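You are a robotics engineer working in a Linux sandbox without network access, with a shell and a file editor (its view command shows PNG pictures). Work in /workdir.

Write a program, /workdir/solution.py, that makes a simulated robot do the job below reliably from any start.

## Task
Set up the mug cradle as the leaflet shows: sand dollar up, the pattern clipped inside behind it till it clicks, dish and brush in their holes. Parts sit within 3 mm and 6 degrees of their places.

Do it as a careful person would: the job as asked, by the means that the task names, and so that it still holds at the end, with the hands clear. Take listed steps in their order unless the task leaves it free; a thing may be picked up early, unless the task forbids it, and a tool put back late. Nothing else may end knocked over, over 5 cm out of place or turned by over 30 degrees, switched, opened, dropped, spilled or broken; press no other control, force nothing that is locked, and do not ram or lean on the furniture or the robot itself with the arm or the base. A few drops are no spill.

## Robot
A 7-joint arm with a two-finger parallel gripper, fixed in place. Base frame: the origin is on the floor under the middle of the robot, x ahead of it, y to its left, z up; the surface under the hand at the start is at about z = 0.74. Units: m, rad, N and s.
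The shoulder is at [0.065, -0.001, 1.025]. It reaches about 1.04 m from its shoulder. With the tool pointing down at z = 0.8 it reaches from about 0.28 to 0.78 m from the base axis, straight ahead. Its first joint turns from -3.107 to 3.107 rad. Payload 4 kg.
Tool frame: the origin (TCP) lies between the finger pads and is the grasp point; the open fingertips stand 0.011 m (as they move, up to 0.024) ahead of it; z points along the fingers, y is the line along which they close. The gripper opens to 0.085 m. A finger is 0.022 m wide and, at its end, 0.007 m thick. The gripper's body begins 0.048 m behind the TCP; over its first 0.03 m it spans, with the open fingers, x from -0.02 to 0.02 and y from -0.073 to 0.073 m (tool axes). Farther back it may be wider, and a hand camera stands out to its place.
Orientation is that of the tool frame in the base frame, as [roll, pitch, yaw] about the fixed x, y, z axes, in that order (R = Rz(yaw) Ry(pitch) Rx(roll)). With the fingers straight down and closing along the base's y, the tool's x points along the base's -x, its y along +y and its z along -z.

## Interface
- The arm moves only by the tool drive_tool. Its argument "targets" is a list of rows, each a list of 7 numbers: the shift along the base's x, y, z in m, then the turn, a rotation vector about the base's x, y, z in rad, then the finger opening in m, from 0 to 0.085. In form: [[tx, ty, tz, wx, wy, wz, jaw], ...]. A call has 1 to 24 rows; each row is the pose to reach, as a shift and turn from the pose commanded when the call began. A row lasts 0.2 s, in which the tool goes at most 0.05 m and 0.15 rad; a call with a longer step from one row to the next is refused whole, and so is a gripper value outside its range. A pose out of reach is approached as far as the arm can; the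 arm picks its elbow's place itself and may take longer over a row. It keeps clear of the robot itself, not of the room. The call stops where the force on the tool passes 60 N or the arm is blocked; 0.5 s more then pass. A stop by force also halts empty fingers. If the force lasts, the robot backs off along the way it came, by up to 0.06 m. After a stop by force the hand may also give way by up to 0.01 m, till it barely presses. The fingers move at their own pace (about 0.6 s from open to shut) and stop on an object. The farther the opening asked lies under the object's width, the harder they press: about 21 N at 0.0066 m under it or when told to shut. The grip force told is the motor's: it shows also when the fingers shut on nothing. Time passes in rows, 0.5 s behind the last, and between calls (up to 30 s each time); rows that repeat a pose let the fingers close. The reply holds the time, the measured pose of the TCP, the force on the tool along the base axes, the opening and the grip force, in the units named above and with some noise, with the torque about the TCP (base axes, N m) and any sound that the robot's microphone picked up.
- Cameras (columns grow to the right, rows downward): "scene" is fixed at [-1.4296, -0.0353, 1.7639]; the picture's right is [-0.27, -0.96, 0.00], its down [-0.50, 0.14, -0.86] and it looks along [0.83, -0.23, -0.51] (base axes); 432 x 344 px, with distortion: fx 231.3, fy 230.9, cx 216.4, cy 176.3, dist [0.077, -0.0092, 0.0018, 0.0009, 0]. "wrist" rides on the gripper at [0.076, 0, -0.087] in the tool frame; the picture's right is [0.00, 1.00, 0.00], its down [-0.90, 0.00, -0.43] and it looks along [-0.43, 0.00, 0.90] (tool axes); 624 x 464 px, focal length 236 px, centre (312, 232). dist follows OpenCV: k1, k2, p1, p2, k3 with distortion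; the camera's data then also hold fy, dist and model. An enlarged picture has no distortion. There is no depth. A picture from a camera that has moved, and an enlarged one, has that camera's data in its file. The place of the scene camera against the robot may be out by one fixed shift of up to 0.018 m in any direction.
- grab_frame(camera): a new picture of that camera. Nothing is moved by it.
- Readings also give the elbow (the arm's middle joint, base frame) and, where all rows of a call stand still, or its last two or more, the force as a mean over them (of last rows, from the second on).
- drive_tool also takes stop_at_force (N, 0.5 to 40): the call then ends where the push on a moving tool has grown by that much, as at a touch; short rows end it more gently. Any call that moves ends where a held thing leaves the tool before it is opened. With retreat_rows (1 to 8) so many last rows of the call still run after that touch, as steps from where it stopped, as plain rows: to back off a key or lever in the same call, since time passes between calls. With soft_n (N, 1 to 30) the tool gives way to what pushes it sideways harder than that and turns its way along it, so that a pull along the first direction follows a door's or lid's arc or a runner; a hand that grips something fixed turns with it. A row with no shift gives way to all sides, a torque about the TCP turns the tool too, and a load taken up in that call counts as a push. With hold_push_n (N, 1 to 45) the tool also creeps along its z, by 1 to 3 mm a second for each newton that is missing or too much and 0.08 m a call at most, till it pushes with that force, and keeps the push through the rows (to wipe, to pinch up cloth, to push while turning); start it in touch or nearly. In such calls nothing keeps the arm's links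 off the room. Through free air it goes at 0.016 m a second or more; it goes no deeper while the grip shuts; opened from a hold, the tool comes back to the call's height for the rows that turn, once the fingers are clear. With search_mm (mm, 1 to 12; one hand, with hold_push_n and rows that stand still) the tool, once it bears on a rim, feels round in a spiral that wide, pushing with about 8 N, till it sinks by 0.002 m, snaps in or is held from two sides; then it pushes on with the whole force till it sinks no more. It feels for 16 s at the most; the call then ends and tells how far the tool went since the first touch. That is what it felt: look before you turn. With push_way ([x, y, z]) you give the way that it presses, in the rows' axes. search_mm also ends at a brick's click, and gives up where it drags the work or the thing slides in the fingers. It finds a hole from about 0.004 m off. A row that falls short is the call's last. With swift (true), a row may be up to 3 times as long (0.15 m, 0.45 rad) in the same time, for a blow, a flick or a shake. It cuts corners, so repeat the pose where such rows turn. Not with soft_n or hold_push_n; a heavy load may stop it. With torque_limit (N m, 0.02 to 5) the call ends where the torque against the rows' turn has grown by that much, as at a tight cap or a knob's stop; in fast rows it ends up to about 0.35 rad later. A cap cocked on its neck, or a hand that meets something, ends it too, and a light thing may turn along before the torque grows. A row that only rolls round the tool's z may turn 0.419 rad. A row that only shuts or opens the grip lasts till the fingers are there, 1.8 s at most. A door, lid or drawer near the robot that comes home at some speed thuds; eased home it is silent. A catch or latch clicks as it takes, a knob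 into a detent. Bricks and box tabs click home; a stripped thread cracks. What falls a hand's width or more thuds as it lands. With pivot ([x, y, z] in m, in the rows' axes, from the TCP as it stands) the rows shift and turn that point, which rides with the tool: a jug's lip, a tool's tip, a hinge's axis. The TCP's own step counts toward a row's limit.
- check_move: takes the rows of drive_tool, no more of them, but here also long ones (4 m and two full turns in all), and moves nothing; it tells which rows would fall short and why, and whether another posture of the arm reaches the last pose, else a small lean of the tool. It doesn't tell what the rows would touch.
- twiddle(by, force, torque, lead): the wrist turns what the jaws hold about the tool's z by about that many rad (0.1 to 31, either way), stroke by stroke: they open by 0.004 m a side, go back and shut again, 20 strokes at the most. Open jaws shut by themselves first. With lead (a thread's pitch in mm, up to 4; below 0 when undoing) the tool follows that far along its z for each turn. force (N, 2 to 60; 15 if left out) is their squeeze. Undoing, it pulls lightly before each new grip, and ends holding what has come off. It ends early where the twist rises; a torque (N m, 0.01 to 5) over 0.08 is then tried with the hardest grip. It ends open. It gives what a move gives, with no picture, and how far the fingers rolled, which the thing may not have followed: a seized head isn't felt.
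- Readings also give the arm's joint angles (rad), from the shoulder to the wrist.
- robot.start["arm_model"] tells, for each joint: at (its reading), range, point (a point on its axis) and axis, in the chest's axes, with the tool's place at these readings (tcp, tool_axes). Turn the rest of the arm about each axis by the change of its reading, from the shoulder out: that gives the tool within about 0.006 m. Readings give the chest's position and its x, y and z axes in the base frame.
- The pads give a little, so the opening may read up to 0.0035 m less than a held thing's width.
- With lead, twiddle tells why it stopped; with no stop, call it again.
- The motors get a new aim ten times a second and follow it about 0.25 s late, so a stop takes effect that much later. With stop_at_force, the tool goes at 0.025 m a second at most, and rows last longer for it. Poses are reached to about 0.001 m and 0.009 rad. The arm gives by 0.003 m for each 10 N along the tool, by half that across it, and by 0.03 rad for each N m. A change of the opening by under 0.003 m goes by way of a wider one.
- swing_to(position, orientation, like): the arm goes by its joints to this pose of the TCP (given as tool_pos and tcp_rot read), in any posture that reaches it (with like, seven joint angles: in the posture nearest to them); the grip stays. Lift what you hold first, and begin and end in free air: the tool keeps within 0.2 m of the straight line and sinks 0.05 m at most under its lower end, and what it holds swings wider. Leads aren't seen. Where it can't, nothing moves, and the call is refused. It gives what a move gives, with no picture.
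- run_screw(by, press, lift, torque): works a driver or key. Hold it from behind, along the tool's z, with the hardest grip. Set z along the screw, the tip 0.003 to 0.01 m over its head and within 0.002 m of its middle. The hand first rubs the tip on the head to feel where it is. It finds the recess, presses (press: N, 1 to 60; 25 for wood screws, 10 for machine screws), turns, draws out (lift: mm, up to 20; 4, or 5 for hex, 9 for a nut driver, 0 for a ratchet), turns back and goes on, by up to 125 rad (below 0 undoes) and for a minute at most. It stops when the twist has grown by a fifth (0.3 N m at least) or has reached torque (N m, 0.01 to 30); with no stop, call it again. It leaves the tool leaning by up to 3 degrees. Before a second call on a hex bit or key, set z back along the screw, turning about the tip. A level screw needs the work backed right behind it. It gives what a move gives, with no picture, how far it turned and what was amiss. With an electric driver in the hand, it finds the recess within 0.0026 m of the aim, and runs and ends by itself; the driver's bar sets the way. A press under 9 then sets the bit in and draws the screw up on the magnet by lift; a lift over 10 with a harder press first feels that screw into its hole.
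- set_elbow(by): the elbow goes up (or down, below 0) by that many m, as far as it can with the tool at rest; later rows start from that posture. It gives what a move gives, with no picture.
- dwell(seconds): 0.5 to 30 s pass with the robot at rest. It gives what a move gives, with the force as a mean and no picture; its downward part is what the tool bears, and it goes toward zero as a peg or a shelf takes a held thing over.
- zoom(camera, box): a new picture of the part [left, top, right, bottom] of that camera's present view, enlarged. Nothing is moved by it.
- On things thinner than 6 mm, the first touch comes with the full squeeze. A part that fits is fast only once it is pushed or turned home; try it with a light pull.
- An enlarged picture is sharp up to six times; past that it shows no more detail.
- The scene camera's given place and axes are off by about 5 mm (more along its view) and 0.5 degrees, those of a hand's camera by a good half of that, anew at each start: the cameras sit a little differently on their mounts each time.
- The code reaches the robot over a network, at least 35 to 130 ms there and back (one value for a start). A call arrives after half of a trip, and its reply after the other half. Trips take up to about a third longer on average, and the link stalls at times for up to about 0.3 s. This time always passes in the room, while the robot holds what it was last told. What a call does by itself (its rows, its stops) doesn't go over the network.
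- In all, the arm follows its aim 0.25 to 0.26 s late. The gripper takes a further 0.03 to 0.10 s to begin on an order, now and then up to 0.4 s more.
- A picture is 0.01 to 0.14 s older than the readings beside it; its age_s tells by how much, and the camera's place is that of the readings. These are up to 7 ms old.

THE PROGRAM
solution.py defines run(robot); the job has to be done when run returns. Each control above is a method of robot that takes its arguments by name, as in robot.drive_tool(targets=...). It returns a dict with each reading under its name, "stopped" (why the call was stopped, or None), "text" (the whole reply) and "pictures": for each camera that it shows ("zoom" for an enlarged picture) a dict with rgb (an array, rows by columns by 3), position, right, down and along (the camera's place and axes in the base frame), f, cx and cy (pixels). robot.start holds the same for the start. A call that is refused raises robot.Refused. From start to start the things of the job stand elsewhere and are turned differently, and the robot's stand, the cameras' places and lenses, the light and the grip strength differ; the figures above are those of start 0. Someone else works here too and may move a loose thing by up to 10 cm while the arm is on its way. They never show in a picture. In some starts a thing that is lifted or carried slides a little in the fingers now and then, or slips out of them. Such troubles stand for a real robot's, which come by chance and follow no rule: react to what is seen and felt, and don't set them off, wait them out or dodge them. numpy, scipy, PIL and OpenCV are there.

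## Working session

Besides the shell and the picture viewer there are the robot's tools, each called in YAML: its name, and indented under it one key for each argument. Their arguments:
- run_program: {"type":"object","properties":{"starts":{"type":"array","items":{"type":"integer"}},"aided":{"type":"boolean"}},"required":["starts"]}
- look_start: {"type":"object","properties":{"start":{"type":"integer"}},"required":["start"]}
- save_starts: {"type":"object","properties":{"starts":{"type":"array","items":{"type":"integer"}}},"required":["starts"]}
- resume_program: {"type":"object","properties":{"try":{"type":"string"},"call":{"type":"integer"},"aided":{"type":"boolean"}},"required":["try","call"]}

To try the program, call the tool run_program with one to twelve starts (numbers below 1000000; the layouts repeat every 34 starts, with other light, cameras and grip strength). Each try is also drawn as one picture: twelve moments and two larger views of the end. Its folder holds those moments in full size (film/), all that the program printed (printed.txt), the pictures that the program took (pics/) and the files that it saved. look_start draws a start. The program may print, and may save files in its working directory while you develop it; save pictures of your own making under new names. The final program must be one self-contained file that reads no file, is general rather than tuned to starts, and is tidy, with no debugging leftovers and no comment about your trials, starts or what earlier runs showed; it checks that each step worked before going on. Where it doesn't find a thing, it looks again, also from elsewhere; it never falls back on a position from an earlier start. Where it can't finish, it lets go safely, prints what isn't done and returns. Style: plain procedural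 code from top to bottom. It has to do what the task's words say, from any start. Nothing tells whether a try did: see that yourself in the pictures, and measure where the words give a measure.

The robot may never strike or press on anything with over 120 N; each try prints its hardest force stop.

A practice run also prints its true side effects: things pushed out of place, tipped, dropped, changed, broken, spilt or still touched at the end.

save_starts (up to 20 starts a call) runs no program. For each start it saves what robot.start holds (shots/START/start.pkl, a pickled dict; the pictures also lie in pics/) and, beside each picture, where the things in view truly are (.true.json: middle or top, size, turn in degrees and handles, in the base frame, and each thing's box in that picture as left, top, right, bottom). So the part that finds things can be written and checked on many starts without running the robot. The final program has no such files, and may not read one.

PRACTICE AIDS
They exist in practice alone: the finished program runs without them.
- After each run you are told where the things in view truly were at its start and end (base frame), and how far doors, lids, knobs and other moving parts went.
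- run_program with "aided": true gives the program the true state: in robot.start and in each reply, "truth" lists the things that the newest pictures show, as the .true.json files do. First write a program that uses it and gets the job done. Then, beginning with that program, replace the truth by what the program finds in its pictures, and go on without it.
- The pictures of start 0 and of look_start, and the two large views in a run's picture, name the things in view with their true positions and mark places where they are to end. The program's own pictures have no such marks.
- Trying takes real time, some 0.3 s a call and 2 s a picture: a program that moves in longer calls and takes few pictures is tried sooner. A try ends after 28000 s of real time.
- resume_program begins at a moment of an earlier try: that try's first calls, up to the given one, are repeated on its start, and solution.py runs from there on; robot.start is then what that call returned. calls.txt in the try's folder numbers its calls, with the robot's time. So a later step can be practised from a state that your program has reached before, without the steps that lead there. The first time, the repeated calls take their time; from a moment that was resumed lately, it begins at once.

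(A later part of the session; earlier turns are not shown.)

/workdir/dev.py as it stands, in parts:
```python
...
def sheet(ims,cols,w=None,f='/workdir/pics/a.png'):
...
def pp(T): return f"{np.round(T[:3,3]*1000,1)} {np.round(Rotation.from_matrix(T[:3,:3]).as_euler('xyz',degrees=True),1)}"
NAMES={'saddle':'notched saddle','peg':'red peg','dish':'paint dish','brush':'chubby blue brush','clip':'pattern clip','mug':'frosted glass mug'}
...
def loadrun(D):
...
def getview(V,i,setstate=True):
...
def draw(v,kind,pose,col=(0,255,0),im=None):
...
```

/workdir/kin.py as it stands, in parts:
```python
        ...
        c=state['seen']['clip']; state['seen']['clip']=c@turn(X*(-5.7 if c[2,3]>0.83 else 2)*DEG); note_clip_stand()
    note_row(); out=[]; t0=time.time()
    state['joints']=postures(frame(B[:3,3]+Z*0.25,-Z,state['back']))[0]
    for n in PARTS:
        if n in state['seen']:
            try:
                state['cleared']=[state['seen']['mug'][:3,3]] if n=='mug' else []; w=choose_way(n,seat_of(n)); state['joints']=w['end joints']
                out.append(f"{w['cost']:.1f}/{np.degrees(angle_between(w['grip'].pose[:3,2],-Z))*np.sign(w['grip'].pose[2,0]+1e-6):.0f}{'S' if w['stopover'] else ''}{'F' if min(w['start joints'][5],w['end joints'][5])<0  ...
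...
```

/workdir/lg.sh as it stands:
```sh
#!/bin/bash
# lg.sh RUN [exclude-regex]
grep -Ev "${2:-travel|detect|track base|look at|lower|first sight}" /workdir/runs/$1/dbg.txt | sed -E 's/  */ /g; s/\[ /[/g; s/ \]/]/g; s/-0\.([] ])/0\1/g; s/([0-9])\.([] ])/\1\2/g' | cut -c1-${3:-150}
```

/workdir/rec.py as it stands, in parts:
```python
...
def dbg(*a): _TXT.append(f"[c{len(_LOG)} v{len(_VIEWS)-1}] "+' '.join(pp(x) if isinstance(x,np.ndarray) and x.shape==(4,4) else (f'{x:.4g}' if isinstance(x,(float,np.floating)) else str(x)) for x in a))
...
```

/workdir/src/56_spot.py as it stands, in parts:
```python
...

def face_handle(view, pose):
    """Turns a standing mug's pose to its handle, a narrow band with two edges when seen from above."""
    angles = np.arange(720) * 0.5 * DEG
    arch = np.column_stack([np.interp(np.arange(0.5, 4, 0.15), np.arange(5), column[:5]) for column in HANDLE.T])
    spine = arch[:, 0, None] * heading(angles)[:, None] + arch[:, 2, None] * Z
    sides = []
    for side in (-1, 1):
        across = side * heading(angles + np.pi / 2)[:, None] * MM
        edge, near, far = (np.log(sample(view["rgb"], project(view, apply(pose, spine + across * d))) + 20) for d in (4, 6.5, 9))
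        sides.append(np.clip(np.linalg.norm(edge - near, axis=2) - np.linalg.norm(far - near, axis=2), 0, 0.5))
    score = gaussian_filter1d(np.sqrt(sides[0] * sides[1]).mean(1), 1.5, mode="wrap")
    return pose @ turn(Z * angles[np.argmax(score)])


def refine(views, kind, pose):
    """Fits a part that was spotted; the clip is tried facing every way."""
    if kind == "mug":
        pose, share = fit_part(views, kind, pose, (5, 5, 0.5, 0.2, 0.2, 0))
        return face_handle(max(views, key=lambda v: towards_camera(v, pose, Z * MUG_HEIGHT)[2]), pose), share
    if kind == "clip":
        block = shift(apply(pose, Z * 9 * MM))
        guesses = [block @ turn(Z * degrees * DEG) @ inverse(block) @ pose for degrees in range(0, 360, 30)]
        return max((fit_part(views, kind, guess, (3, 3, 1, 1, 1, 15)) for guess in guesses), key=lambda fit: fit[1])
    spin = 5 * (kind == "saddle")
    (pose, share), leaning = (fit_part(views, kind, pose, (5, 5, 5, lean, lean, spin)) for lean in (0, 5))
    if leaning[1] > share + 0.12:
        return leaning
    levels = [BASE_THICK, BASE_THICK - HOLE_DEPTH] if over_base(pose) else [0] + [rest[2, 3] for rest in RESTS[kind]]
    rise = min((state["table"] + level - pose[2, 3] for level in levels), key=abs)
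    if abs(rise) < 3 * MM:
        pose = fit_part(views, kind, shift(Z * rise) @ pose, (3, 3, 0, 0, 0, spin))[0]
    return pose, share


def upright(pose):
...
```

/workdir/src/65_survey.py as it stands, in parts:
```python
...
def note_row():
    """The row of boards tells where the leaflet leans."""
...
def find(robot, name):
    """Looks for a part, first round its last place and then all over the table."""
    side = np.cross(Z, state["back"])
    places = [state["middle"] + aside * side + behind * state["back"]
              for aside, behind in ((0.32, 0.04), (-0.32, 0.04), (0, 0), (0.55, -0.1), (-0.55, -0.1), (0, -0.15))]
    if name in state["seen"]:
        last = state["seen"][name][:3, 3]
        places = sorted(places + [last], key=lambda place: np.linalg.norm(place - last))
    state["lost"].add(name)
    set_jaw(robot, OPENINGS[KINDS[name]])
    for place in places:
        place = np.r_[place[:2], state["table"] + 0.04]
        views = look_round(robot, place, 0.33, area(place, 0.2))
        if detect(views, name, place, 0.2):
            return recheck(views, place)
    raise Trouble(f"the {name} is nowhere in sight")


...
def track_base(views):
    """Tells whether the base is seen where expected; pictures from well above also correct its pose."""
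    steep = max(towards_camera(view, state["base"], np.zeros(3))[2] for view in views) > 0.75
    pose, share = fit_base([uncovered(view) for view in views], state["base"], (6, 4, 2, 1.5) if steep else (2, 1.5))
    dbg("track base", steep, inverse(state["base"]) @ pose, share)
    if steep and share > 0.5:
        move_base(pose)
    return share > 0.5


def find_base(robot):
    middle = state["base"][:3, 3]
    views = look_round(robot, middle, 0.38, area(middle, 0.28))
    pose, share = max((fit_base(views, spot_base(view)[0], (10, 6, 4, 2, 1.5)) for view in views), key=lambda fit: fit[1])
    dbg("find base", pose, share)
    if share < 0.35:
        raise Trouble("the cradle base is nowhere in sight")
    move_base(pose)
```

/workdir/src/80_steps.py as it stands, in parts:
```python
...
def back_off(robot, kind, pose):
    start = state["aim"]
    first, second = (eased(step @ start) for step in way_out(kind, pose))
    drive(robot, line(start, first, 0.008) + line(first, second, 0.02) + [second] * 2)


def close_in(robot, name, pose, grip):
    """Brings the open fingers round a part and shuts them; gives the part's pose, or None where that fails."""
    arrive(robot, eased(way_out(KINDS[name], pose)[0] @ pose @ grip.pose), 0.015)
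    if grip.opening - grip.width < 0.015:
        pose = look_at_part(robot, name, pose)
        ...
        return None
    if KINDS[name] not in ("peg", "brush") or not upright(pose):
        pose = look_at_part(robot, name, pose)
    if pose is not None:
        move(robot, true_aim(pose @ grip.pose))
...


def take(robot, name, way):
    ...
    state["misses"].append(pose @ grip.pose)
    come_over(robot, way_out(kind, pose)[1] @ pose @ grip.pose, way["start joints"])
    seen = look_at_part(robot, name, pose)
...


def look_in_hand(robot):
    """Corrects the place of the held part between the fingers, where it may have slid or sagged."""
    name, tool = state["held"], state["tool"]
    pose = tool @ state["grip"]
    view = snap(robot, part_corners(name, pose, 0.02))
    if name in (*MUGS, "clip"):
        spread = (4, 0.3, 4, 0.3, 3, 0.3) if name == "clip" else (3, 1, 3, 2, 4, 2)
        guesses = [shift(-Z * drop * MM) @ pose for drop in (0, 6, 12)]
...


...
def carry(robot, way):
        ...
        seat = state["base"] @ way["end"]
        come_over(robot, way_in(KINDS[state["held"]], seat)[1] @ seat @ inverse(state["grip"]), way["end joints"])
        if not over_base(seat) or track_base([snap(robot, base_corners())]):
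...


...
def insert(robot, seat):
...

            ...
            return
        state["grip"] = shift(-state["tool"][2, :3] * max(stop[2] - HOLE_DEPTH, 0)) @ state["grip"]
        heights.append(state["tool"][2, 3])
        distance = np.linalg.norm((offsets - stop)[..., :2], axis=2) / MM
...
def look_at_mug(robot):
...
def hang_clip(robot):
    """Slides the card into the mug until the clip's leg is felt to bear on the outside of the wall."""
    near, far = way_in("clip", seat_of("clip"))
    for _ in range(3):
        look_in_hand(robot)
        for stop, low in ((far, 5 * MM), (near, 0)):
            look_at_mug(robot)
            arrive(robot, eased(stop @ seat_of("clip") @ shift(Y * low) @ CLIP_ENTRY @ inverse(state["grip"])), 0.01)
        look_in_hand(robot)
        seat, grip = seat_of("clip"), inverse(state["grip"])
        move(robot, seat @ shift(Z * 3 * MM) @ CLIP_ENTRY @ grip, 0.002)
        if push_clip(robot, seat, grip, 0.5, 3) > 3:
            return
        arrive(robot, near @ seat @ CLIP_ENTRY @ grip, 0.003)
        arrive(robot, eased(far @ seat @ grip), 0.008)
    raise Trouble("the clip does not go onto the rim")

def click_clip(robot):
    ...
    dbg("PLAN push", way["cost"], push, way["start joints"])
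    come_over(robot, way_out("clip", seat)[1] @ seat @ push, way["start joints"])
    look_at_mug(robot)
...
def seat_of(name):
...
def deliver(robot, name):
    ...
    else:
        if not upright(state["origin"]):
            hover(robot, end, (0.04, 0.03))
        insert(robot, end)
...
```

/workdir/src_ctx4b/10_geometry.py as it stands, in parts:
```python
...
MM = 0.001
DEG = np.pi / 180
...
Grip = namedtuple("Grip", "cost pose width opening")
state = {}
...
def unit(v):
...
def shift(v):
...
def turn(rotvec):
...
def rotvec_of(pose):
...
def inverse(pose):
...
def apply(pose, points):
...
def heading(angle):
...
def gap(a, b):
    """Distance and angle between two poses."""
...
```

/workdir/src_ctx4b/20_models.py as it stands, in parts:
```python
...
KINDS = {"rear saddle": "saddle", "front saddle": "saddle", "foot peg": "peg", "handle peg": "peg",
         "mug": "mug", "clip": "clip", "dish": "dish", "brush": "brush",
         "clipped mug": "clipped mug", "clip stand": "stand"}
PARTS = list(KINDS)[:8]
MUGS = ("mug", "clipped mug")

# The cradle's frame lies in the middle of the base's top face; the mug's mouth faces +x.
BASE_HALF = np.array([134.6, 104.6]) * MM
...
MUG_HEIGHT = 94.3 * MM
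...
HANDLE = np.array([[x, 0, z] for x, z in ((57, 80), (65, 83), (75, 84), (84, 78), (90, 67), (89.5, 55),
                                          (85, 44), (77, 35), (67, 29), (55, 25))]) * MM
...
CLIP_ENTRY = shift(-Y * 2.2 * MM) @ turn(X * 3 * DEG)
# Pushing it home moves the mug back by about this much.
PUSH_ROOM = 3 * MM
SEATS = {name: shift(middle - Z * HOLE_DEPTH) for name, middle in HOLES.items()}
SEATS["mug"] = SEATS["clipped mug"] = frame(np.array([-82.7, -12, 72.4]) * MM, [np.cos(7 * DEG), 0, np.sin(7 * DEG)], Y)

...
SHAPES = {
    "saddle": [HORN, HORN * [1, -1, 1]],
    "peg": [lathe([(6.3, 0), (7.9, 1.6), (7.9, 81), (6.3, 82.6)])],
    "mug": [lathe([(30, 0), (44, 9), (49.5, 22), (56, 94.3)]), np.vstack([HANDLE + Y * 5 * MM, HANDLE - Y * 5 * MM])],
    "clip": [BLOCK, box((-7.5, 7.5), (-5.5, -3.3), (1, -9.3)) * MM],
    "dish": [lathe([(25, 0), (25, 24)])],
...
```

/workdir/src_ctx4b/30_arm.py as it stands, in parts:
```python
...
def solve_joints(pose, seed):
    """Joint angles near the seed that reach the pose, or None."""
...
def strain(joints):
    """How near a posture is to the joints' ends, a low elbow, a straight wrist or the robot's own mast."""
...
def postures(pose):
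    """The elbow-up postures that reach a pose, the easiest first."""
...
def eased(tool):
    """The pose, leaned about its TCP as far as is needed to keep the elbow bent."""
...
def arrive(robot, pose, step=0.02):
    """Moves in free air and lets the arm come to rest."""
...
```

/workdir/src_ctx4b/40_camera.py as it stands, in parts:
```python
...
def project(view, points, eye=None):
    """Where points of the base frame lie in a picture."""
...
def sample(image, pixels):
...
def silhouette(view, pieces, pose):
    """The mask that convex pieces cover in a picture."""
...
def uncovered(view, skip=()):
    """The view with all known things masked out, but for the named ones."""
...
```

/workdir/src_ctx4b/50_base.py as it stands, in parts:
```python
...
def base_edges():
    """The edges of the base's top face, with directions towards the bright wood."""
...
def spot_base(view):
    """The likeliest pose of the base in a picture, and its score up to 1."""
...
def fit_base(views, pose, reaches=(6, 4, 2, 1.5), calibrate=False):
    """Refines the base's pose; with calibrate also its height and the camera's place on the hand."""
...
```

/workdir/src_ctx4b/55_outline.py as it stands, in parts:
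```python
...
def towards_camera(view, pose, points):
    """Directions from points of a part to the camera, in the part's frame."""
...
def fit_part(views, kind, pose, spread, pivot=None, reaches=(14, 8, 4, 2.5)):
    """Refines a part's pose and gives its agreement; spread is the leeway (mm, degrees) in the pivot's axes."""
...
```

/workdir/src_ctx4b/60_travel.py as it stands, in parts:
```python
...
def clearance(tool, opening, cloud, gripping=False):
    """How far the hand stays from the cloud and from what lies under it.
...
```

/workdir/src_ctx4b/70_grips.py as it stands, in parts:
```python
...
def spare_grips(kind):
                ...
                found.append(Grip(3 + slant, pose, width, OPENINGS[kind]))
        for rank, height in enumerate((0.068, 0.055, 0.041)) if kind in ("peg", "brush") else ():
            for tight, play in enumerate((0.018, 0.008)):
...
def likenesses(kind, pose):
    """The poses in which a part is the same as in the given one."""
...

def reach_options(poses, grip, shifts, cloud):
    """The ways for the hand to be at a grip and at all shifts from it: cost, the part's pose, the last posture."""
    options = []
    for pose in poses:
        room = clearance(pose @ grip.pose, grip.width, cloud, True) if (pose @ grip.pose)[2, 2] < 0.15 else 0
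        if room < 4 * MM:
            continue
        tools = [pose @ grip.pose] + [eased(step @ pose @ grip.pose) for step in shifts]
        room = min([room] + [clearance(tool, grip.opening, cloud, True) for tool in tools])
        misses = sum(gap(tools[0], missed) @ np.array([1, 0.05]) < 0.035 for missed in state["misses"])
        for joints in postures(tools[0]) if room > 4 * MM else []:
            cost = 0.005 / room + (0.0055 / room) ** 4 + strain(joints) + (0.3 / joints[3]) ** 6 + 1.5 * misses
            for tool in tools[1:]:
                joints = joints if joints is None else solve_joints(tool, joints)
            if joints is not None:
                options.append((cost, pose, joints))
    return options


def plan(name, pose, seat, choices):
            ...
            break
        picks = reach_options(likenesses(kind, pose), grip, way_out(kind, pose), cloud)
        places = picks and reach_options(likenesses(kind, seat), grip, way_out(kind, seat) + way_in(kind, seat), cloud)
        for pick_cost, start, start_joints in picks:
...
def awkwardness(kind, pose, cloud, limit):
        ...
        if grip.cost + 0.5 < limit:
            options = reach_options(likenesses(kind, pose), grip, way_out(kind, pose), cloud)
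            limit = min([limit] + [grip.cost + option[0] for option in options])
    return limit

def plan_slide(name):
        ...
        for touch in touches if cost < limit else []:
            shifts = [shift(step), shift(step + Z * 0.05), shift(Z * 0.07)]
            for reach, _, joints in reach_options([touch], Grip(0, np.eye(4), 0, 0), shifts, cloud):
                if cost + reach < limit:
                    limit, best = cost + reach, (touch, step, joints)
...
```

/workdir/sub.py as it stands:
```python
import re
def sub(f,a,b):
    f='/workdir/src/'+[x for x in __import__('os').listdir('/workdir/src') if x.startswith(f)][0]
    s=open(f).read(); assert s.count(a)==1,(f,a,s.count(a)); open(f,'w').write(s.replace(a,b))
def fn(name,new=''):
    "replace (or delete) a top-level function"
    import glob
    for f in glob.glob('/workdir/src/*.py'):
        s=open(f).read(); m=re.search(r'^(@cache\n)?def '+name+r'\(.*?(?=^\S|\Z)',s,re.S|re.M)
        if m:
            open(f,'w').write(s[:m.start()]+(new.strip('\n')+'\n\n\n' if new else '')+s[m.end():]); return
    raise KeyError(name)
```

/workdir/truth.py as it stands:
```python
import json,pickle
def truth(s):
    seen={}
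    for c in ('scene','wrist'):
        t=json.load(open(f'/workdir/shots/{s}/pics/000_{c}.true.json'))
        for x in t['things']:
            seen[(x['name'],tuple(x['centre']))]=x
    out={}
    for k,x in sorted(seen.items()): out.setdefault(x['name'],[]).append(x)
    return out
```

View /workdir/pics/a.png

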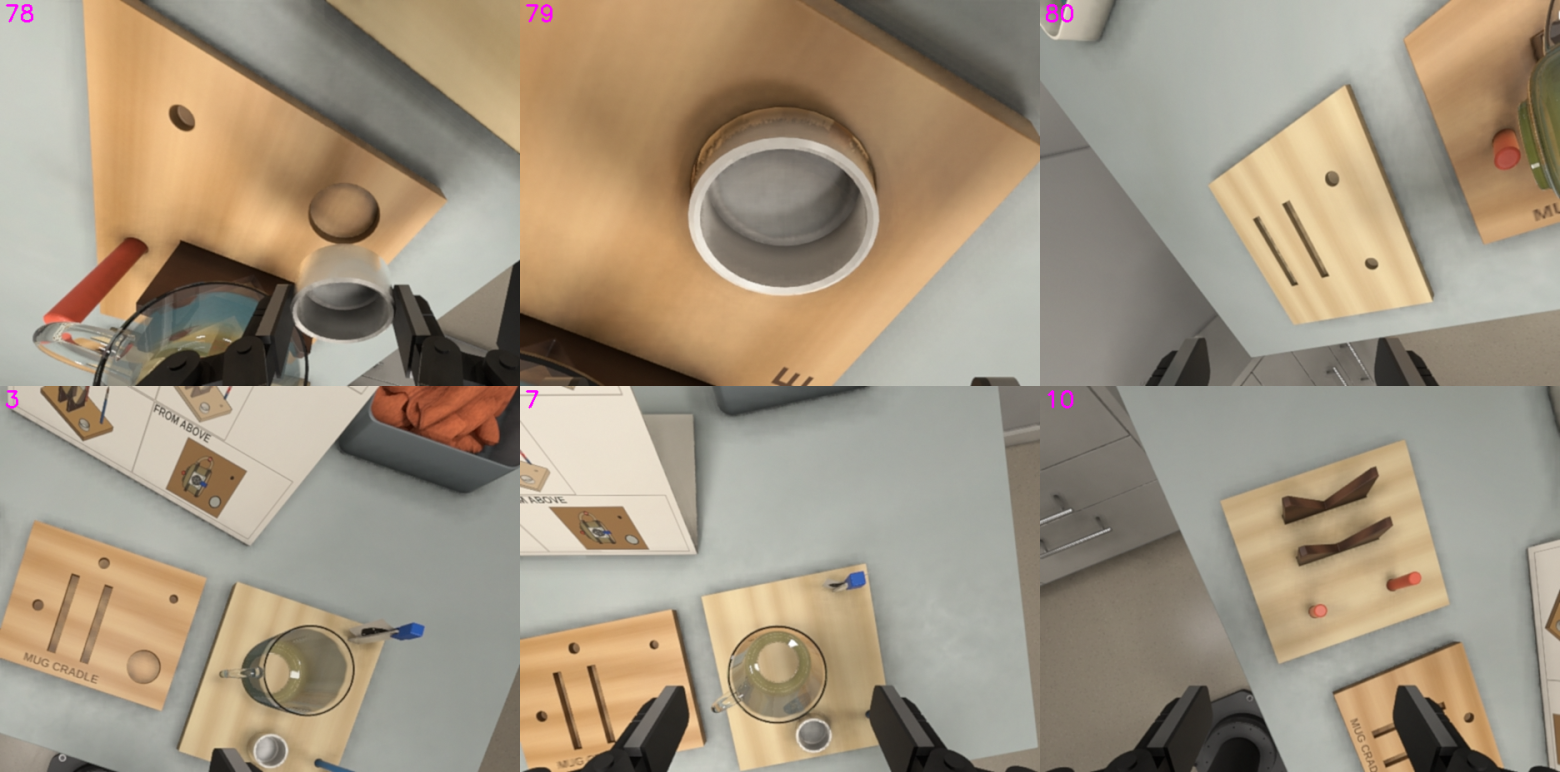

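```bash
cd /workdir && cat > t4.py <<'E'
from dev import *
for R in sorted(glob.glob('runs/03[78]*')):
    if not os.path.exists(R+'/views.pkl'): continue
    V=loadrun(R); i=0; n=0
    while i+2<len(V):
        if all('inspect' in V[k]['who'] for k in (i,i+1,i+2)):
            vs=[getview(V,k) for k in (i,i+1,i+2)]
            if state['clicked'] and n<2:
                n+=1; d=dbg; dbg=lambda *a:0; track_base(vs); dbg=d; o=''
                for name in PARTS[:3]:
                    S=seat_of(name); k=KINDS[name]
                    x=min([x for v in vs for x in v['truth'] if x['name']==NAMES[k]],key=lambda x:np.linalg.norm(x['centre']-S[:3,3]))
                    u=[uncovered(v,[name]) for v in vs]
                    P,s=max((fit_part(u,k,S@turn(Y*a*DEG),(.5,.5,1,1,3,1),S) for a in (0,-5,5)),key=lambda f:f[1])
                    o+=f" | true {x['tilt']} got {np.degrees(rotvec_of(inverse(S)@P))[1]:.1f} {s:.2f}"
                print(R[5:],i,o)
            i+=3
        else: i+=1
E
python3 t4.py
```

```text
    track base True [-0.5  1.  -0. ] [0. 0. 0.] 0.989
037_start11 54  | true 0 got 0.1 0.91 | true 0 got -0.2 1.00 | true 1 got -0.4 1.00
    track base True [-0.7 -0.7 -0. ] [ 0. -0. -0.] 0.857
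037_start11 67  | true 0 got 0.3 0.94 | true 0 got -0.0 1.00 | true 1 got -0.4 1.00
    track base True [-0.4  0.2 -0. ] [0. 0. 0.] 0.774
037_start18 73  | true 6 got -5.2 0.84 | true 5 got -5.0 1.00 | true 180 got 1.1 1.00
    track base True [ 0.2 -0.2  0. ] [ 0. -0.  0.] 0.871
037_start18 92  | true 0 got 1.4 0.95 | true 0 got 0.4 1.00 | true 180 got -0.1 1.00
    track base True [-0.5  0.5 -0. ] [-0. -0. -0.] 0.815
037_start20 55  | true 0 got 0.4 0.90 | true 0 got 0.2 1.00 | true 0 got 0.3 1.00
    track base True [-0.5 -0.3  0. ] [ 0. -0.  0.] 0.986
037_start20 68  | true 0 got 0.0 0.91 | true 0 got 0.2 1.00 | true 0 got 0.1 0.99
    track base True [-0.1 -0.1 -0. ] [ 0.  0. -0.] 0.992
037_start24 63  | true 1 got -0.5 0.93 | true 3 got 3.6 0.85 | true 0 got -0.4 0.95
    track base True [-0.1  0.3 -0. ] [ 0. -0. -0.] 0.972
037_start24 71  | true 0 got -0.2 0.92 | true 2 got 1.8 0.92 | true 0 got -0.0 0.91
    track base True [-0.6 -0.4 -0. ] [ 0.  -0.   0.1] 0.858
037_start27 62  | true 1 got -0.5 0.91 | true 1 got 1.0 1.00 | true 0 got -0.2 1.00
    track base True [ 0.1 -0.6 -0. ] [-0. -0.  0.] 0.892
037_start27 79  | true 0 got 0.1 0.94 | true 1 got 0.8 1.00 | true 0 got -0.2 0.98
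    track base True [ 0.1  1.  -0. ] [-0.  -0.  -0.2] 0.708
037_start28 65  | true 0 got 0.1 0.90 | true 0 got 0.8 1.00 | true 172 got -7.4 0.82
    track base True [-0.  -0.4 -0. ] [-0.  -0.   0.1] 0.765
037_start28 73  | true 0 got -0.2 0.94 | true 0 got 0.3 1.00 | true 173 got -6.8 0.96
    track base True [-0.   0.4 -0. ] [0. 0. 0.] 0.781
038_start19 52  | true 0 got -0.2 0.95 | true 0 got 0.5 1.00 | true 0 got 1.2 0.98
    track base True [ 0.1 -0.5 -0. ] [ 0.   0.  -0.1] 0.926
038_start19 60  | true 0 got 0.0 0.86 | true 0 got -0.1 0.92 | true 0 got 0.1 1.00
    track base True [-0.4 -0.  -0. ] [ 0.  -0.  -0.1] 0.922
038_start21 52  | true 0 got 1.2 0.94 | true 0 got 0.5 1.00 | true 0 got 0.2 0.94
    track base True [ 0.   0.1 -0. ] [ 0. -0. -0.] 0.988
038_start21 60  | true 0 got 0.3 0.94 | true 0 got -0.0 1.00 | true 0 got 0.2 1.00
    track base True [-0.6 -0.1 -0. ] [ 0. -0.  0.] 0.922
038_start22 82  | true 0 got -0.2 0.95 | true 0 got 0.2 1.00 | true 0 got -0.3 0.97
    track base True [0.5 0.1 0. ] [-0. -0.  0.] 0.936
038_start22 90  | true 0 got -0.1 0.88 | true 0 got -1.0 0.98 | true 0 got -0.0 0.99
    track base True [ 0.3  0.2 -0. ] [ 0.   0.  -0.1] 0.92
038_start23 52  | true 6 got -5.4 0.93 | true 0 got 0.2 1.00 | true 1 got -0.6 1.00
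    track base True [ 0.4 -0.  -0. ] [ 0. -0.  0.] 0.893
038_start23 60  | true 0 got 0.2 0.94 | true 0 got -0.1 1.00 | true 0 got 0.2 0.98
    track base True [-0.1  0.1 -0. ] [-0.  0. -0.] 0.879
038_start25 57  | true 0 got -0.8 0.95 | true 1 got 0.7 1.00 | true 0 got 0.5 0.95
    track base True [ 0.5 -0.  -0. ] [ 0.  0. -0.] 0.911
038_start25 65  | true 0 got 0.2 0.97 | true 0 got -0.2 1.00 | true 0 got 0.2 0.98
    track base True [ 0.   0.1 -0. ] [0. 0. 0.] 0.937
038_start29 52  | true 0 got 0.3 0.96 | true 0 got 0.5 0.94 | true 0 got 1.2 0.99
    track base True [-0.   0.1 -0. ] [-0.  -0.   0.1] 1
038_start29 60  | true 0 got 0.3 0.93 | true 0 got -0.0 1.00 | true 0 got 1.4 1.00
    track base True [-0.7 -0.  -0. ] [ 0.   0.  -0.1] 0.962
038_start32 113  | true 0 got -1.4 0.85 | true 1 got 1.3 0.88 | true 0 got 0.1 0.99
    track base True [ 0.3 -0.1 -0. ] [ 0.  -0.   0.1] 0.933
038_start32 143  | true 0 got 0.3 0.86 | true 0 got 0.5 0.86 | true 0 got 0.1 0.99
    track base True [ 0.2 -0.3 -0. ] [-0.  -0.   0.1] 0.989
038_start33 52  | true 0 got -0.1 0.94 | true 1 got -0.8 0.96 | true 2 got -2.1 1.00
    track base True [-0.2  0.  -0. ] [ 0.  0. -0.] 0.787
038_start33 60  | true 0 got -0.1 0.88 | true 0 got 0.1 0.93 | true 0 got 0.1 1.00
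```

```bash
cd /workdir && python3 - <<'E'
import re,glob,numpy as np
for R in sorted(glob.glob('runs/03[4-8]*/dbg.txt')):
    name=None;t=[]
    def fl():
        if t and (any(1.5<z<8.3 for *_,z in t) or len(t)>6): print(R[5:-8],name,' '.join('(%.1f,%.1f,%.1f)'%tuple(x) for x in t[:12]))
    for l in open(R):
        if 'PLAN' in l: fl(); name=l[l.find('PLAN')+5:][:12]; t=[]
        if ' tap ' in l: t.append([float(x) for x in re.search(r'tap \[(.*?)\]',l)[1].split()])
    fl()
E
python3 sm.py 037_start28 | tail -1
```

```text
034_start14 foot peg Fal (0.1,4.9,8.8) (-0.8,0.1,8.8) (1.8,-0.2,7.1) (1.2,-0.4,7.8) (1.4,0.1,-1.1)
036_start15 foot peg Fal (-0.8,4.4,9.4) (0.9,0.6,8.0) (1.0,-0.4,7.8) (-1.0,-0.8,9.6) (-0.9,0.1,9.5) (-1.2,-0.0,9.5) (1.7,-0.1,-0.4)
037_start11 front saddle (0.3,6.3,11.2) (0.1,0.3,7.8) (-0.3,0.0,-0.3)
037_start11 brush False  (-0.5,4.6,9.9) (-0.7,-0.0,8.2) (0.6,-0.6,-0.1)
037_start18 rear saddle  (-1.3,4.2,15.5) (-0.2,-0.1,5.5) (0.8,0.0,5.4) (-1.8,-0.3,-0.3)
037_start18 front saddle (0.2,5.2,12.1) (-0.2,1.4,10.0) (-0.1,-0.1,8.0) (1.5,-0.2,-0.1)
037_start20 front saddle (0.7,4.7,9.6) (-0.0,-0.2,7.1) (0.8,0.1,-0.8)
037_start20 handle peg F (-0.6,5.5,10.4) (0.5,0.5,8.0) (0.3,0.7,8.7) (0.1,0.1,9.0) (-1.5,-0.8,10.0) (0.8,0.8,8.5) (-1.9,0.1,9.9) (1.5,0.2,-0.0)
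037_start24 foot peg Fal (0.9,5.0,12.0) (-0.9,0.1,9.9) (0.4,0.6,9.9) (-0.3,-0.2,10.0) (1.4,-0.8,9.8) (-1.0,0.5,9.9) (1.5,1.1,10.0) (-2.3,0.4,9.2) (1.6,1.1,10.1) (2.2,0.2,9.9) (1.0,-0.5,10.0) (-1.3,-1.2,10.1)
037_start28 foot peg Fal (0.4,5.1,10.2) (0.2,-0.8,8.2) (-0.1,-0.2,-0.0)
038_start22 front saddle (-0.2,4.5,10.3) (-1.1,0.0,8.3) (0.7,0.6,-0.6)
038_start22 dish False 0 (0.5,5.0,9.9) (-0.4,0.3,5.5) (-0.8,0.6,4.6)
038_start22 brush False  (-0.4,6.5,9.8) (0.3,-1.8,8.2) (-0.5,1.1,-0.2)
038_start25 front saddle (1.6,4.2,38.2) (1.1,-0.9,11.5) (-1.4,0.1,12.7) (1.5,0.7,5.7) (1.0,-0.5,7.1) (-0.1,0.7,7.8) (0.3,-0.8,8.1) (-2.2,0.1,12.1) (2.4,0.3,7.6) (1.4,-0.0,4.5)
038_start32 front saddle (-0.2,4.9,11.1) (0.5,-0.2,5.3) (-1.0,-0.6,1.3)
038_start32 front saddle (0.2,4.5,9.6) (-0.1,0.3,6.6) (1.4,0.3,-0.1)
038_start32 brush False  (0.5,5.2,10.3) (0.3,-0.9,9.4) (-1.5,-0.7,9.3) (1.2,0.5,9.5) (0.8,-0.8,8.9) (0.5,0.4,9.2) (-0.8,0.4,9.1) (4.3,0.8,9.9) (-2.5,-0.3,10.3) (2.4,-0.0,9.9) (0.2,-1.1,9.5) (-1.2,-0.0,9.0)
      st0 pt180 st0 pt0 mug(-35.0,7.5)t83 dt0 bt0 clip(-16.2,-11.9)t83
```

```bash
cd /workdir && ./lg.sh 037_start24 "travel" 100 | sed -n '/PLAN foot/,/PLAN handle/p' | cut -d']' -f2 | tr '\n' ' '; echo; ./lg.sh 038_start25 "travel" 100 | sed -n '/PLAN front/,/PLAN foot/p' | head -7; cat > t.py <<'E'
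from dev import *
ims=[]
for R,k,nm in (('037_start24','peg','foot peg'),('038_start25','saddle','front saddle'),('037_start18','saddle','rear saddle')):
  V=loadrun(R)
  for i in range(10,30):
    if 'carry' in V[i]['who']:
        v=getview(V,i)
        if state['held']==nm:
            P=v['tool']@state['grip']; x=min([x for x in v['truth'] if x['name']==NAMES[k]],key=lambda x:np.linalg.norm(x['centre']-P[:3,3]))
            print(R,i,x['centre'],x['tilt'],x['foot_top_z'],pp(P)); ims.append(draw(v,k,P))
sheet(ims,3,520)
E
python3 t.py
```

```text
 PLAN foot peg False 0.4217 [0 1.4 69.8  look at foot peg [0.3 2.1 0  look at foot peg [0.1 1.9 0  gripped 0.0161 [0.39 -0.1 0.54  track base True [-0.4 0 0  tap [0.89 5 12.01  tap [-0.88 0.1 9.89  tap [0.42 0.6 9.89  tap [-0.28 -0.18 10  tap [1.4 -0.78 9.81  tap [-0.98 0.49 9.9  tap [1.47 1.15 10.01  tap [-2.34 0.42 9.2  tap [1.61 1.11 10.09  tap [2.2 0.17 9.9  tap [0.99 -0.54 9.99  tap [-1.32 -1.23 10.1  tap [-4.06 -0.32 7.87  tap [4.06 -0.26 9.5  tap [-1.97 -0.39 9.19  tap [2.07 0.06 10.09  tap [-1.05 0.56 9.71  tap [-0.84 -2.6 9.49  tap [-2.83 0.06 8.41  tap [-0.59 -0.8 9.79  tap [2.89 -0.21 9.51  tap [-4.87 0.97 9.29  tap [4.44 -0.67 9.71  tap [0.25 0.52 9.99  tap [6.06 -0.17 9.71  tap [-5.98 -0.16 9.92  tap [-0.21 -0.73 9.7  tap [4.62 1.67 9.63  tap [-2.92 0.19 8.7  tap [2.76 -0.08 9.9  tap [0.21 2.01 9.5  tap [0.14 -2.38 9.71  TROUBLE the foot peg does not go into its hole  track base True [0 0 0  tap [0.44 4.58 9.9  tap [-0.22 -0.11 9.8  tap [1.43 -1.43 9.41  tap [1.6 -0.63 9.52  tap [-0.57 -0.71 9.7  tap [-0.91 0.31 9.53  tap [1.07 0.77 9.7  tap [-2.81 -0.93 -0.3  look at foot peg [-0.3 -0.7 0  PLAN handle peg False 0.6621 [0 1.4 69.8 
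[c36 v14] PLAN front saddle False 1.828 [0 -28.6 45.3] [180 15 90] [1.43 0.99 0 0.89 0.22 1.09 2.21]
[c38 v14] ! ['out of reach, approached as far as the arm can: row 1']
[c40 v15] look at front saddle [0.1 1.3 0] [0 0 0.1] 0.6667
[c43 v16] look at front saddle [-0.2 -0.3 0] [0 0 -0.1] 0.7696
[c45 v16] gripped 0.0118 [0.15 -0.05 0]
[c49 v17] track base True [0.1 0.1 0] [0 0 0] 0.953
[c52 v17] tap [1.58 4.15 38.19] [-1.4 -0.2 -0.7]
037_start24 21 [0.436, 0.502, 0.859] 0 [0.817, 0.9] [432.6 503.8 819.3] [-0.   0.1 53. ]
037_start24 22 [0.437, 0.502, 0.861] 0 [0.819, 0.902] [433.6 503.3 818.7] [-0.1  0.7 52.7]
038_start25 17 [0.444, 0.401, 0.805] 23 [0.751, 0.859] [450.8 408.5 820.5] [ -0.2  -0.1 -45.3]
037_start18 13 [0.2, 0.513, 0.85] 2 [0.814, 0.887] [200.8 514.5 820.4] [  0.1  -0.1 -45. ]
```

View /workdir/pics/a.png

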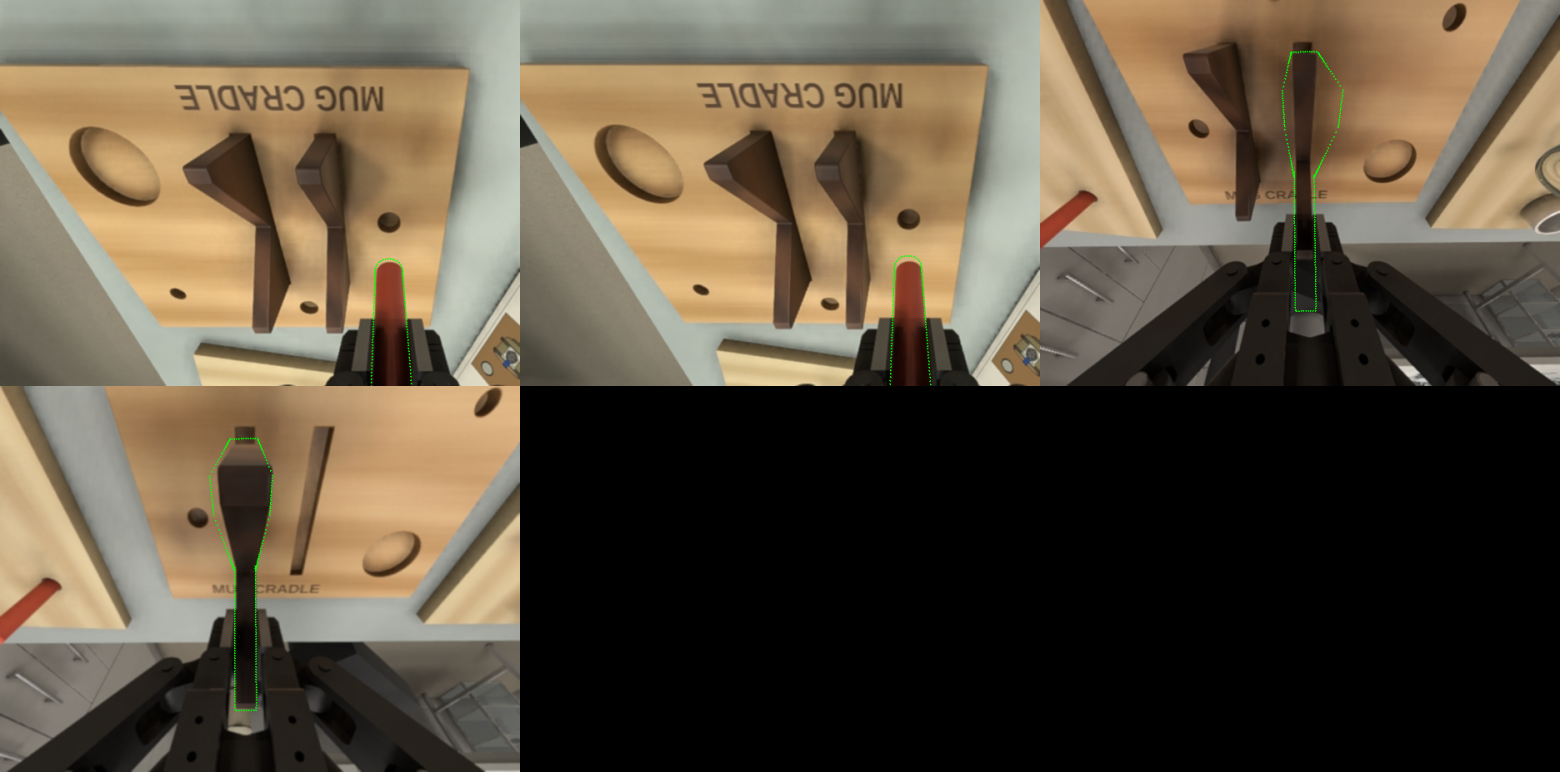

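```bash
cd /workdir && cp -r src src_ctx5a && cat > e.py <<'E'
from sub import *
fn('face_handle','''
def face_handle(views, pose):
    """Turns a standing mug's pose to its handle, which shows beside the mug as a narrow band with two edges."""
    angles, score = np.arange(720) * 0.5 * DEG, 0
    arch = np.column_stack([np.interp(np.arange(0.5, 8.5, 0.2), np.arange(len(HANDLE)), column) for column in HANDLE.T])
    spine = arch[:, 0, None] * heading(angles)[:, None] + arch[:, 2, None] * Z
    for view in views:
        across = unit(np.cross(np.gradient(spine, axis=1), towards_camera(view, pose, spine))) * MM
        free, shown, edges = view["free"] * (1 - silhouette(view, SHAPES["mug"][:1], pose)), True, 1
        for side in (-1, 1):
            pixels = [project(view, apply(pose, spine + across * side * far)) for far in (4.5, 7, 10)]
            edge, near, far = (np.log(sample(view["rgb"], track) + 20) for track in pixels)
            shown &= sample(free, pixels[2]) > 0.99
            edges *= np.clip(np.linalg.norm(edge - near, axis=2) - 1.2 * np.linalg.norm(far - near, axis=2), 0, 0.17)
        mean = np.sum(np.sqrt(edges) * shown, 1) / (shown.sum(1) + 8)
        score += np.sqrt(gaussian_filter1d(mean, 1.5, mode="wrap") + 0.003)
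    return pose @ turn(Z * angles[np.argmax(score)])
''')
sub('56','face_handle(max(views, key=lambda v: towards_camera(v, pose, Z * MUG_HEIGHT)[2]), pose)','face_handle(views, pose)')
sub('56','for far in (4.5, 7, 10)]','for out in (4.5, 7, 10)]'); sub('56','side * far))','side * out))')
fn('way_out','''
def way_out(kind, pose, tool):
    """Poses that take the open hand off a part: first out of its grip, then up over the part."""
    if kind in (*MUGS, "clip"):
        first, rise = pose[:3, 2] * 0.03, 0.04
    else:
        first, rise = Z * 0.03, max(0.04, apply(pose, np.vstack(SHAPES[kind]))[:, 2].max() - tool[2, 3] + 0.022)
    return [eased(shift(first) @ tool), eased(shift(first + Z * rise) @ tool)]
''')
fn('way_in','''
def way_in(kind, seat, tool):
    """Poses at which the hand stops for a look on its way to a seat with a part, the last one first."""
    stops = (seat[:3, 2] * 0.017, seat[:3, 2] * 0.08) if kind == "clip" else (Z * 0.017, Z * 0.07)
    return [eased(shift(stop) @ tool) for stop in stops]
''')
sub('70','''def reach_options(poses, grip, shifts, cloud):
    """The ways for the hand to be at a grip and at all shifts from it: cost, the part's pose, the last posture."""
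    options = []
    for pose in poses:
        room = clearance(pose @ grip.pose, grip.width, cloud, True) if (pose @ grip.pose)[2, 2] < 0.15 else 0
        if room < 4 * MM:
            continue
        tools = [pose @ grip.pose] + [eased(step @ pose @ grip.pose) for step in shifts]
        room = min([room] + [clearance(tool, grip.opening, cloud, True) for tool in tools])
        misses = sum(gap(tools[0], missed) @ np.array([1, 0.05]) < 0.035 for missed in state["misses"])
        for joints in postures(tools[0]) if room > 4 * MM else []:
            cost = 0.005 / room + (0.0055 / room) ** 4 + strain(joints) + (0.3 / joints[3]) ** 6 + 1.5 * misses
            for tool in tools[1:]:
                joints = joints if joints is None else solve_joints(tool, joints)
            if joints is not None:
                options.append((cost, pose, joints))
    return options
''','''def passages(tools, opening, cloud, room=np.inf):
    """The ways for the arm to take the hand through the poses: the cost, and the posture at the last one."""
    room, found = min([room] + [clearance(tool, opening, cloud, True) for tool in tools]), []
    misses = sum(gap(tools[0], missed) @ np.array([1, 0.05]) < 0.035 for missed in state["misses"])
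    for joints in postures(tools[0]) if room > 4 * MM else []:
        cost = 0.005 / room + (0.0055 / room) ** 4 + strain(joints) + (0.3 / joints[3]) ** 6 + 1.5 * misses
        for tool in tools[1:]:
            joints = joints if joints is None else solve_joints(tool, joints)
        if joints is not None:
            found.append((cost, joints))
    return found


def reach_options(kind, pose, grip, cloud, placing=False):
    """The ways for the hand to have a grip on a part and to come and go: cost, the part's pose, the posture over it."""
    options = []
    for twin in likenesses(kind, pose):
        tool = twin @ grip.pose
        room = clearance(tool, grip.width, cloud, True) if tool[2, 2] < 0.15 else 0
        if room > 4 * MM:
            tools = [tool] + way_out(kind, twin, tool) + way_in(kind, twin, tool) * placing
            options += [(cost, twin, joints) for cost, joints in passages(tools, grip.opening, cloud, room)]
    return options
''')
sub('70','reach_options(likenesses(kind, pose), grip, way_out(kind, pose), cloud)\n        places','reach_options(kind, pose, grip, cloud)\n        places')
sub('70','reach_options(likenesses(kind, seat), grip, way_out(kind, seat) + way_in(kind, seat), cloud)','reach_options(kind, seat, grip, cloud, True)')
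sub('70','''            options = reach_options(likenesses(kind, pose), grip, way_out(kind, pose), cloud)
            limit = min([limit] + [grip.cost + option[0] for option in options])
''','''            limit = min([limit] + [grip.cost + option[0] for option in reach_options(kind, pose, grip, cloud)])
''')
sub('70','''            shifts = [shift(step), shift(step + Z * 0.05), shift(Z * 0.07)]
            for reach, _, joints in reach_options([touch], Grip(0, np.eye(4), 0, 0), shifts, cloud):
''','''            for reach, joints in passages([shift(way) @ touch for way in (0, step, step + Z * 0.05, Z * 0.07)], 0, cloud):
''')
sub('80','first, second = (eased(step @ start) for step in way_out(kind, pose))','first, second = way_out(kind, pose, start)')
sub('80','eased(way_out(KINDS[name], pose)[0] @ pose @ grip.pose)','way_out(KINDS[name], pose, pose @ grip.pose)[0]')
sub('80','way_out(kind, pose)[1] @ pose @ grip.pose','way_out(kind, pose, pose @ grip.pose)[1]')
sub('80','way_in(KINDS[state["held"]], seat)[1] @ seat @ inverse(state["grip"])','way_in(KINDS[state["held"]], seat, seat @ inverse(state["grip"]))[1]')
sub('80','way_out("clip", seat)[1] @ seat @ push','way_out("clip", seat, seat @ push)[1]')
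sub('80','''    near, far = way_in("clip", seat_of("clip"))
''','')
sub('80','''        for stop, low in ((far, 5 * MM), (near, 0)):
            look_at_mug(robot)
            arrive(robot, eased(stop @ seat_of("clip") @ shift(Y * low) @ CLIP_ENTRY @ inverse(state["grip"])), 0.01)
        look_in_hand(robot)
        seat, grip = seat_of("clip"), inverse(state["grip"])
''','''        for stop, low in ((1, 5 * MM), (0, 0)):
            look_at_mug(robot)
            seat = seat_of("clip")
            arrive(robot, way_in("clip", seat, seat @ shift(Y * low) @ CLIP_ENTRY @ inverse(state["grip"]))[stop], 0.01)
        look_in_hand(robot)
        grip = inverse(state["grip"])
''')
sub('80','''        arrive(robot, near @ seat @ CLIP_ENTRY @ grip, 0.003)
        arrive(robot, eased(far @ seat @ grip), 0.008)
''','''        for stop, step in zip(way_in("clip", seat, seat @ CLIP_ENTRY @ grip), (0.003, 0.008)):
            arrive(robot, stop, step)
''')
# rods and dish are not looked at in the hand
sub('80','''    name, tool = state["held"], state["tool"]
    pose = tool @ state["grip"]
''','''    name, tool = state["held"], state["tool"]
    if KINDS[name] in RODS:
        return
    pose = tool @ state["grip"]
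''')
sub('80','''where it may have slid or sagged."""''','''where it may have slid or sagged; a rod does not show that."""''')
sub('80','if KINDS[name] not in ("peg", "brush") or not upright(pose):','if KINDS[name] not in RODS or not upright(pose):')
sub('70','if kind in ("peg", "brush") else ()','if kind in RODS else ()')
sub('20','MUGS = ("mug", "clipped mug")\n','MUGS = ("mug", "clipped mug")\nRODS = ("peg", "brush")\n')
sub('80','''        if not upright(state["origin"]):
            hover''','''        if KINDS[name] == "saddle" and not upright(state["origin"]):
            hover''')
sub('80','''            return
        state["grip"] = shift(-state["tool"][2, :3]''','''            return
        if KINDS[state["held"]] in RODS and stop[2] < 6.3 * MM:
            break
        state["grip"] = shift(-state["tool"][2, :3]''')
# base
sub('65','''    """Tells whether the base is seen where expected; pictures from well above also correct its pose."""
''','''    """Tells whether the base is where expected, as far as it shows; pictures from well above also correct its pose."""
    views, edges = [uncovered(view) for view in views], apply(state["base"], base_edges()[0][None])
    if sum(sample(view["free"], project(view, edges)).sum() for view in views) < 40:
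        return True
''')
sub('65','fit_base([uncovered(view) for view in views], state["base"],','fit_base(views, state["base"],')
sub('65','''    pose, share = max((fit_base(views, spot_base(view)[0], (10, 6, 4, 2, 1.5)) for view in views), key=lambda fit: fit[1])
''','''    guesses = [state["base"]] + [spot_base(view)[0] for view in views]
    pose, share = max((fit_base(views, guess, (10, 6, 4, 2, 1.5)) for guess in guesses), key=lambda fit: fit[1])
''')
sub('65','''                break
    note_row()
''','''                break
    note_row()
    for name in PARTS:
        if name in state["lost"]:
            find(robot, name)
''')
sub('65','''    side = np.cross(Z, state["back"])
    places = [state["middle"] + aside * side''','''    side = np.cross(Z, state["back"]) * (1 if name in PARTS[:4] else -1)
    places = [state["middle"] + aside * side''')
# mug seat
sub('20','''# Pushing it home moves the mug back by about this much.
PUSH_ROOM = 3 * MM
''','')
sub('20','[-82.7, -12, 72.4]','[-83.4, -12, 72.3]')
E
python3 e.py; grep -n "PUSH_ROOM" src/*; grep -n "reach_options\|way_out\|way_in" kin.py drop.py
```

```text
src/80_steps.py:279:        return near_seat(name, 3.5, 4, PUSH_ROOM) or (on_saddles(name) and near_seat("clip", 8, 15))
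src/80_steps.py:366:        set_down(robot, end @ shift(Z * PUSH_ROOM * (name == "mug")), 6)
```

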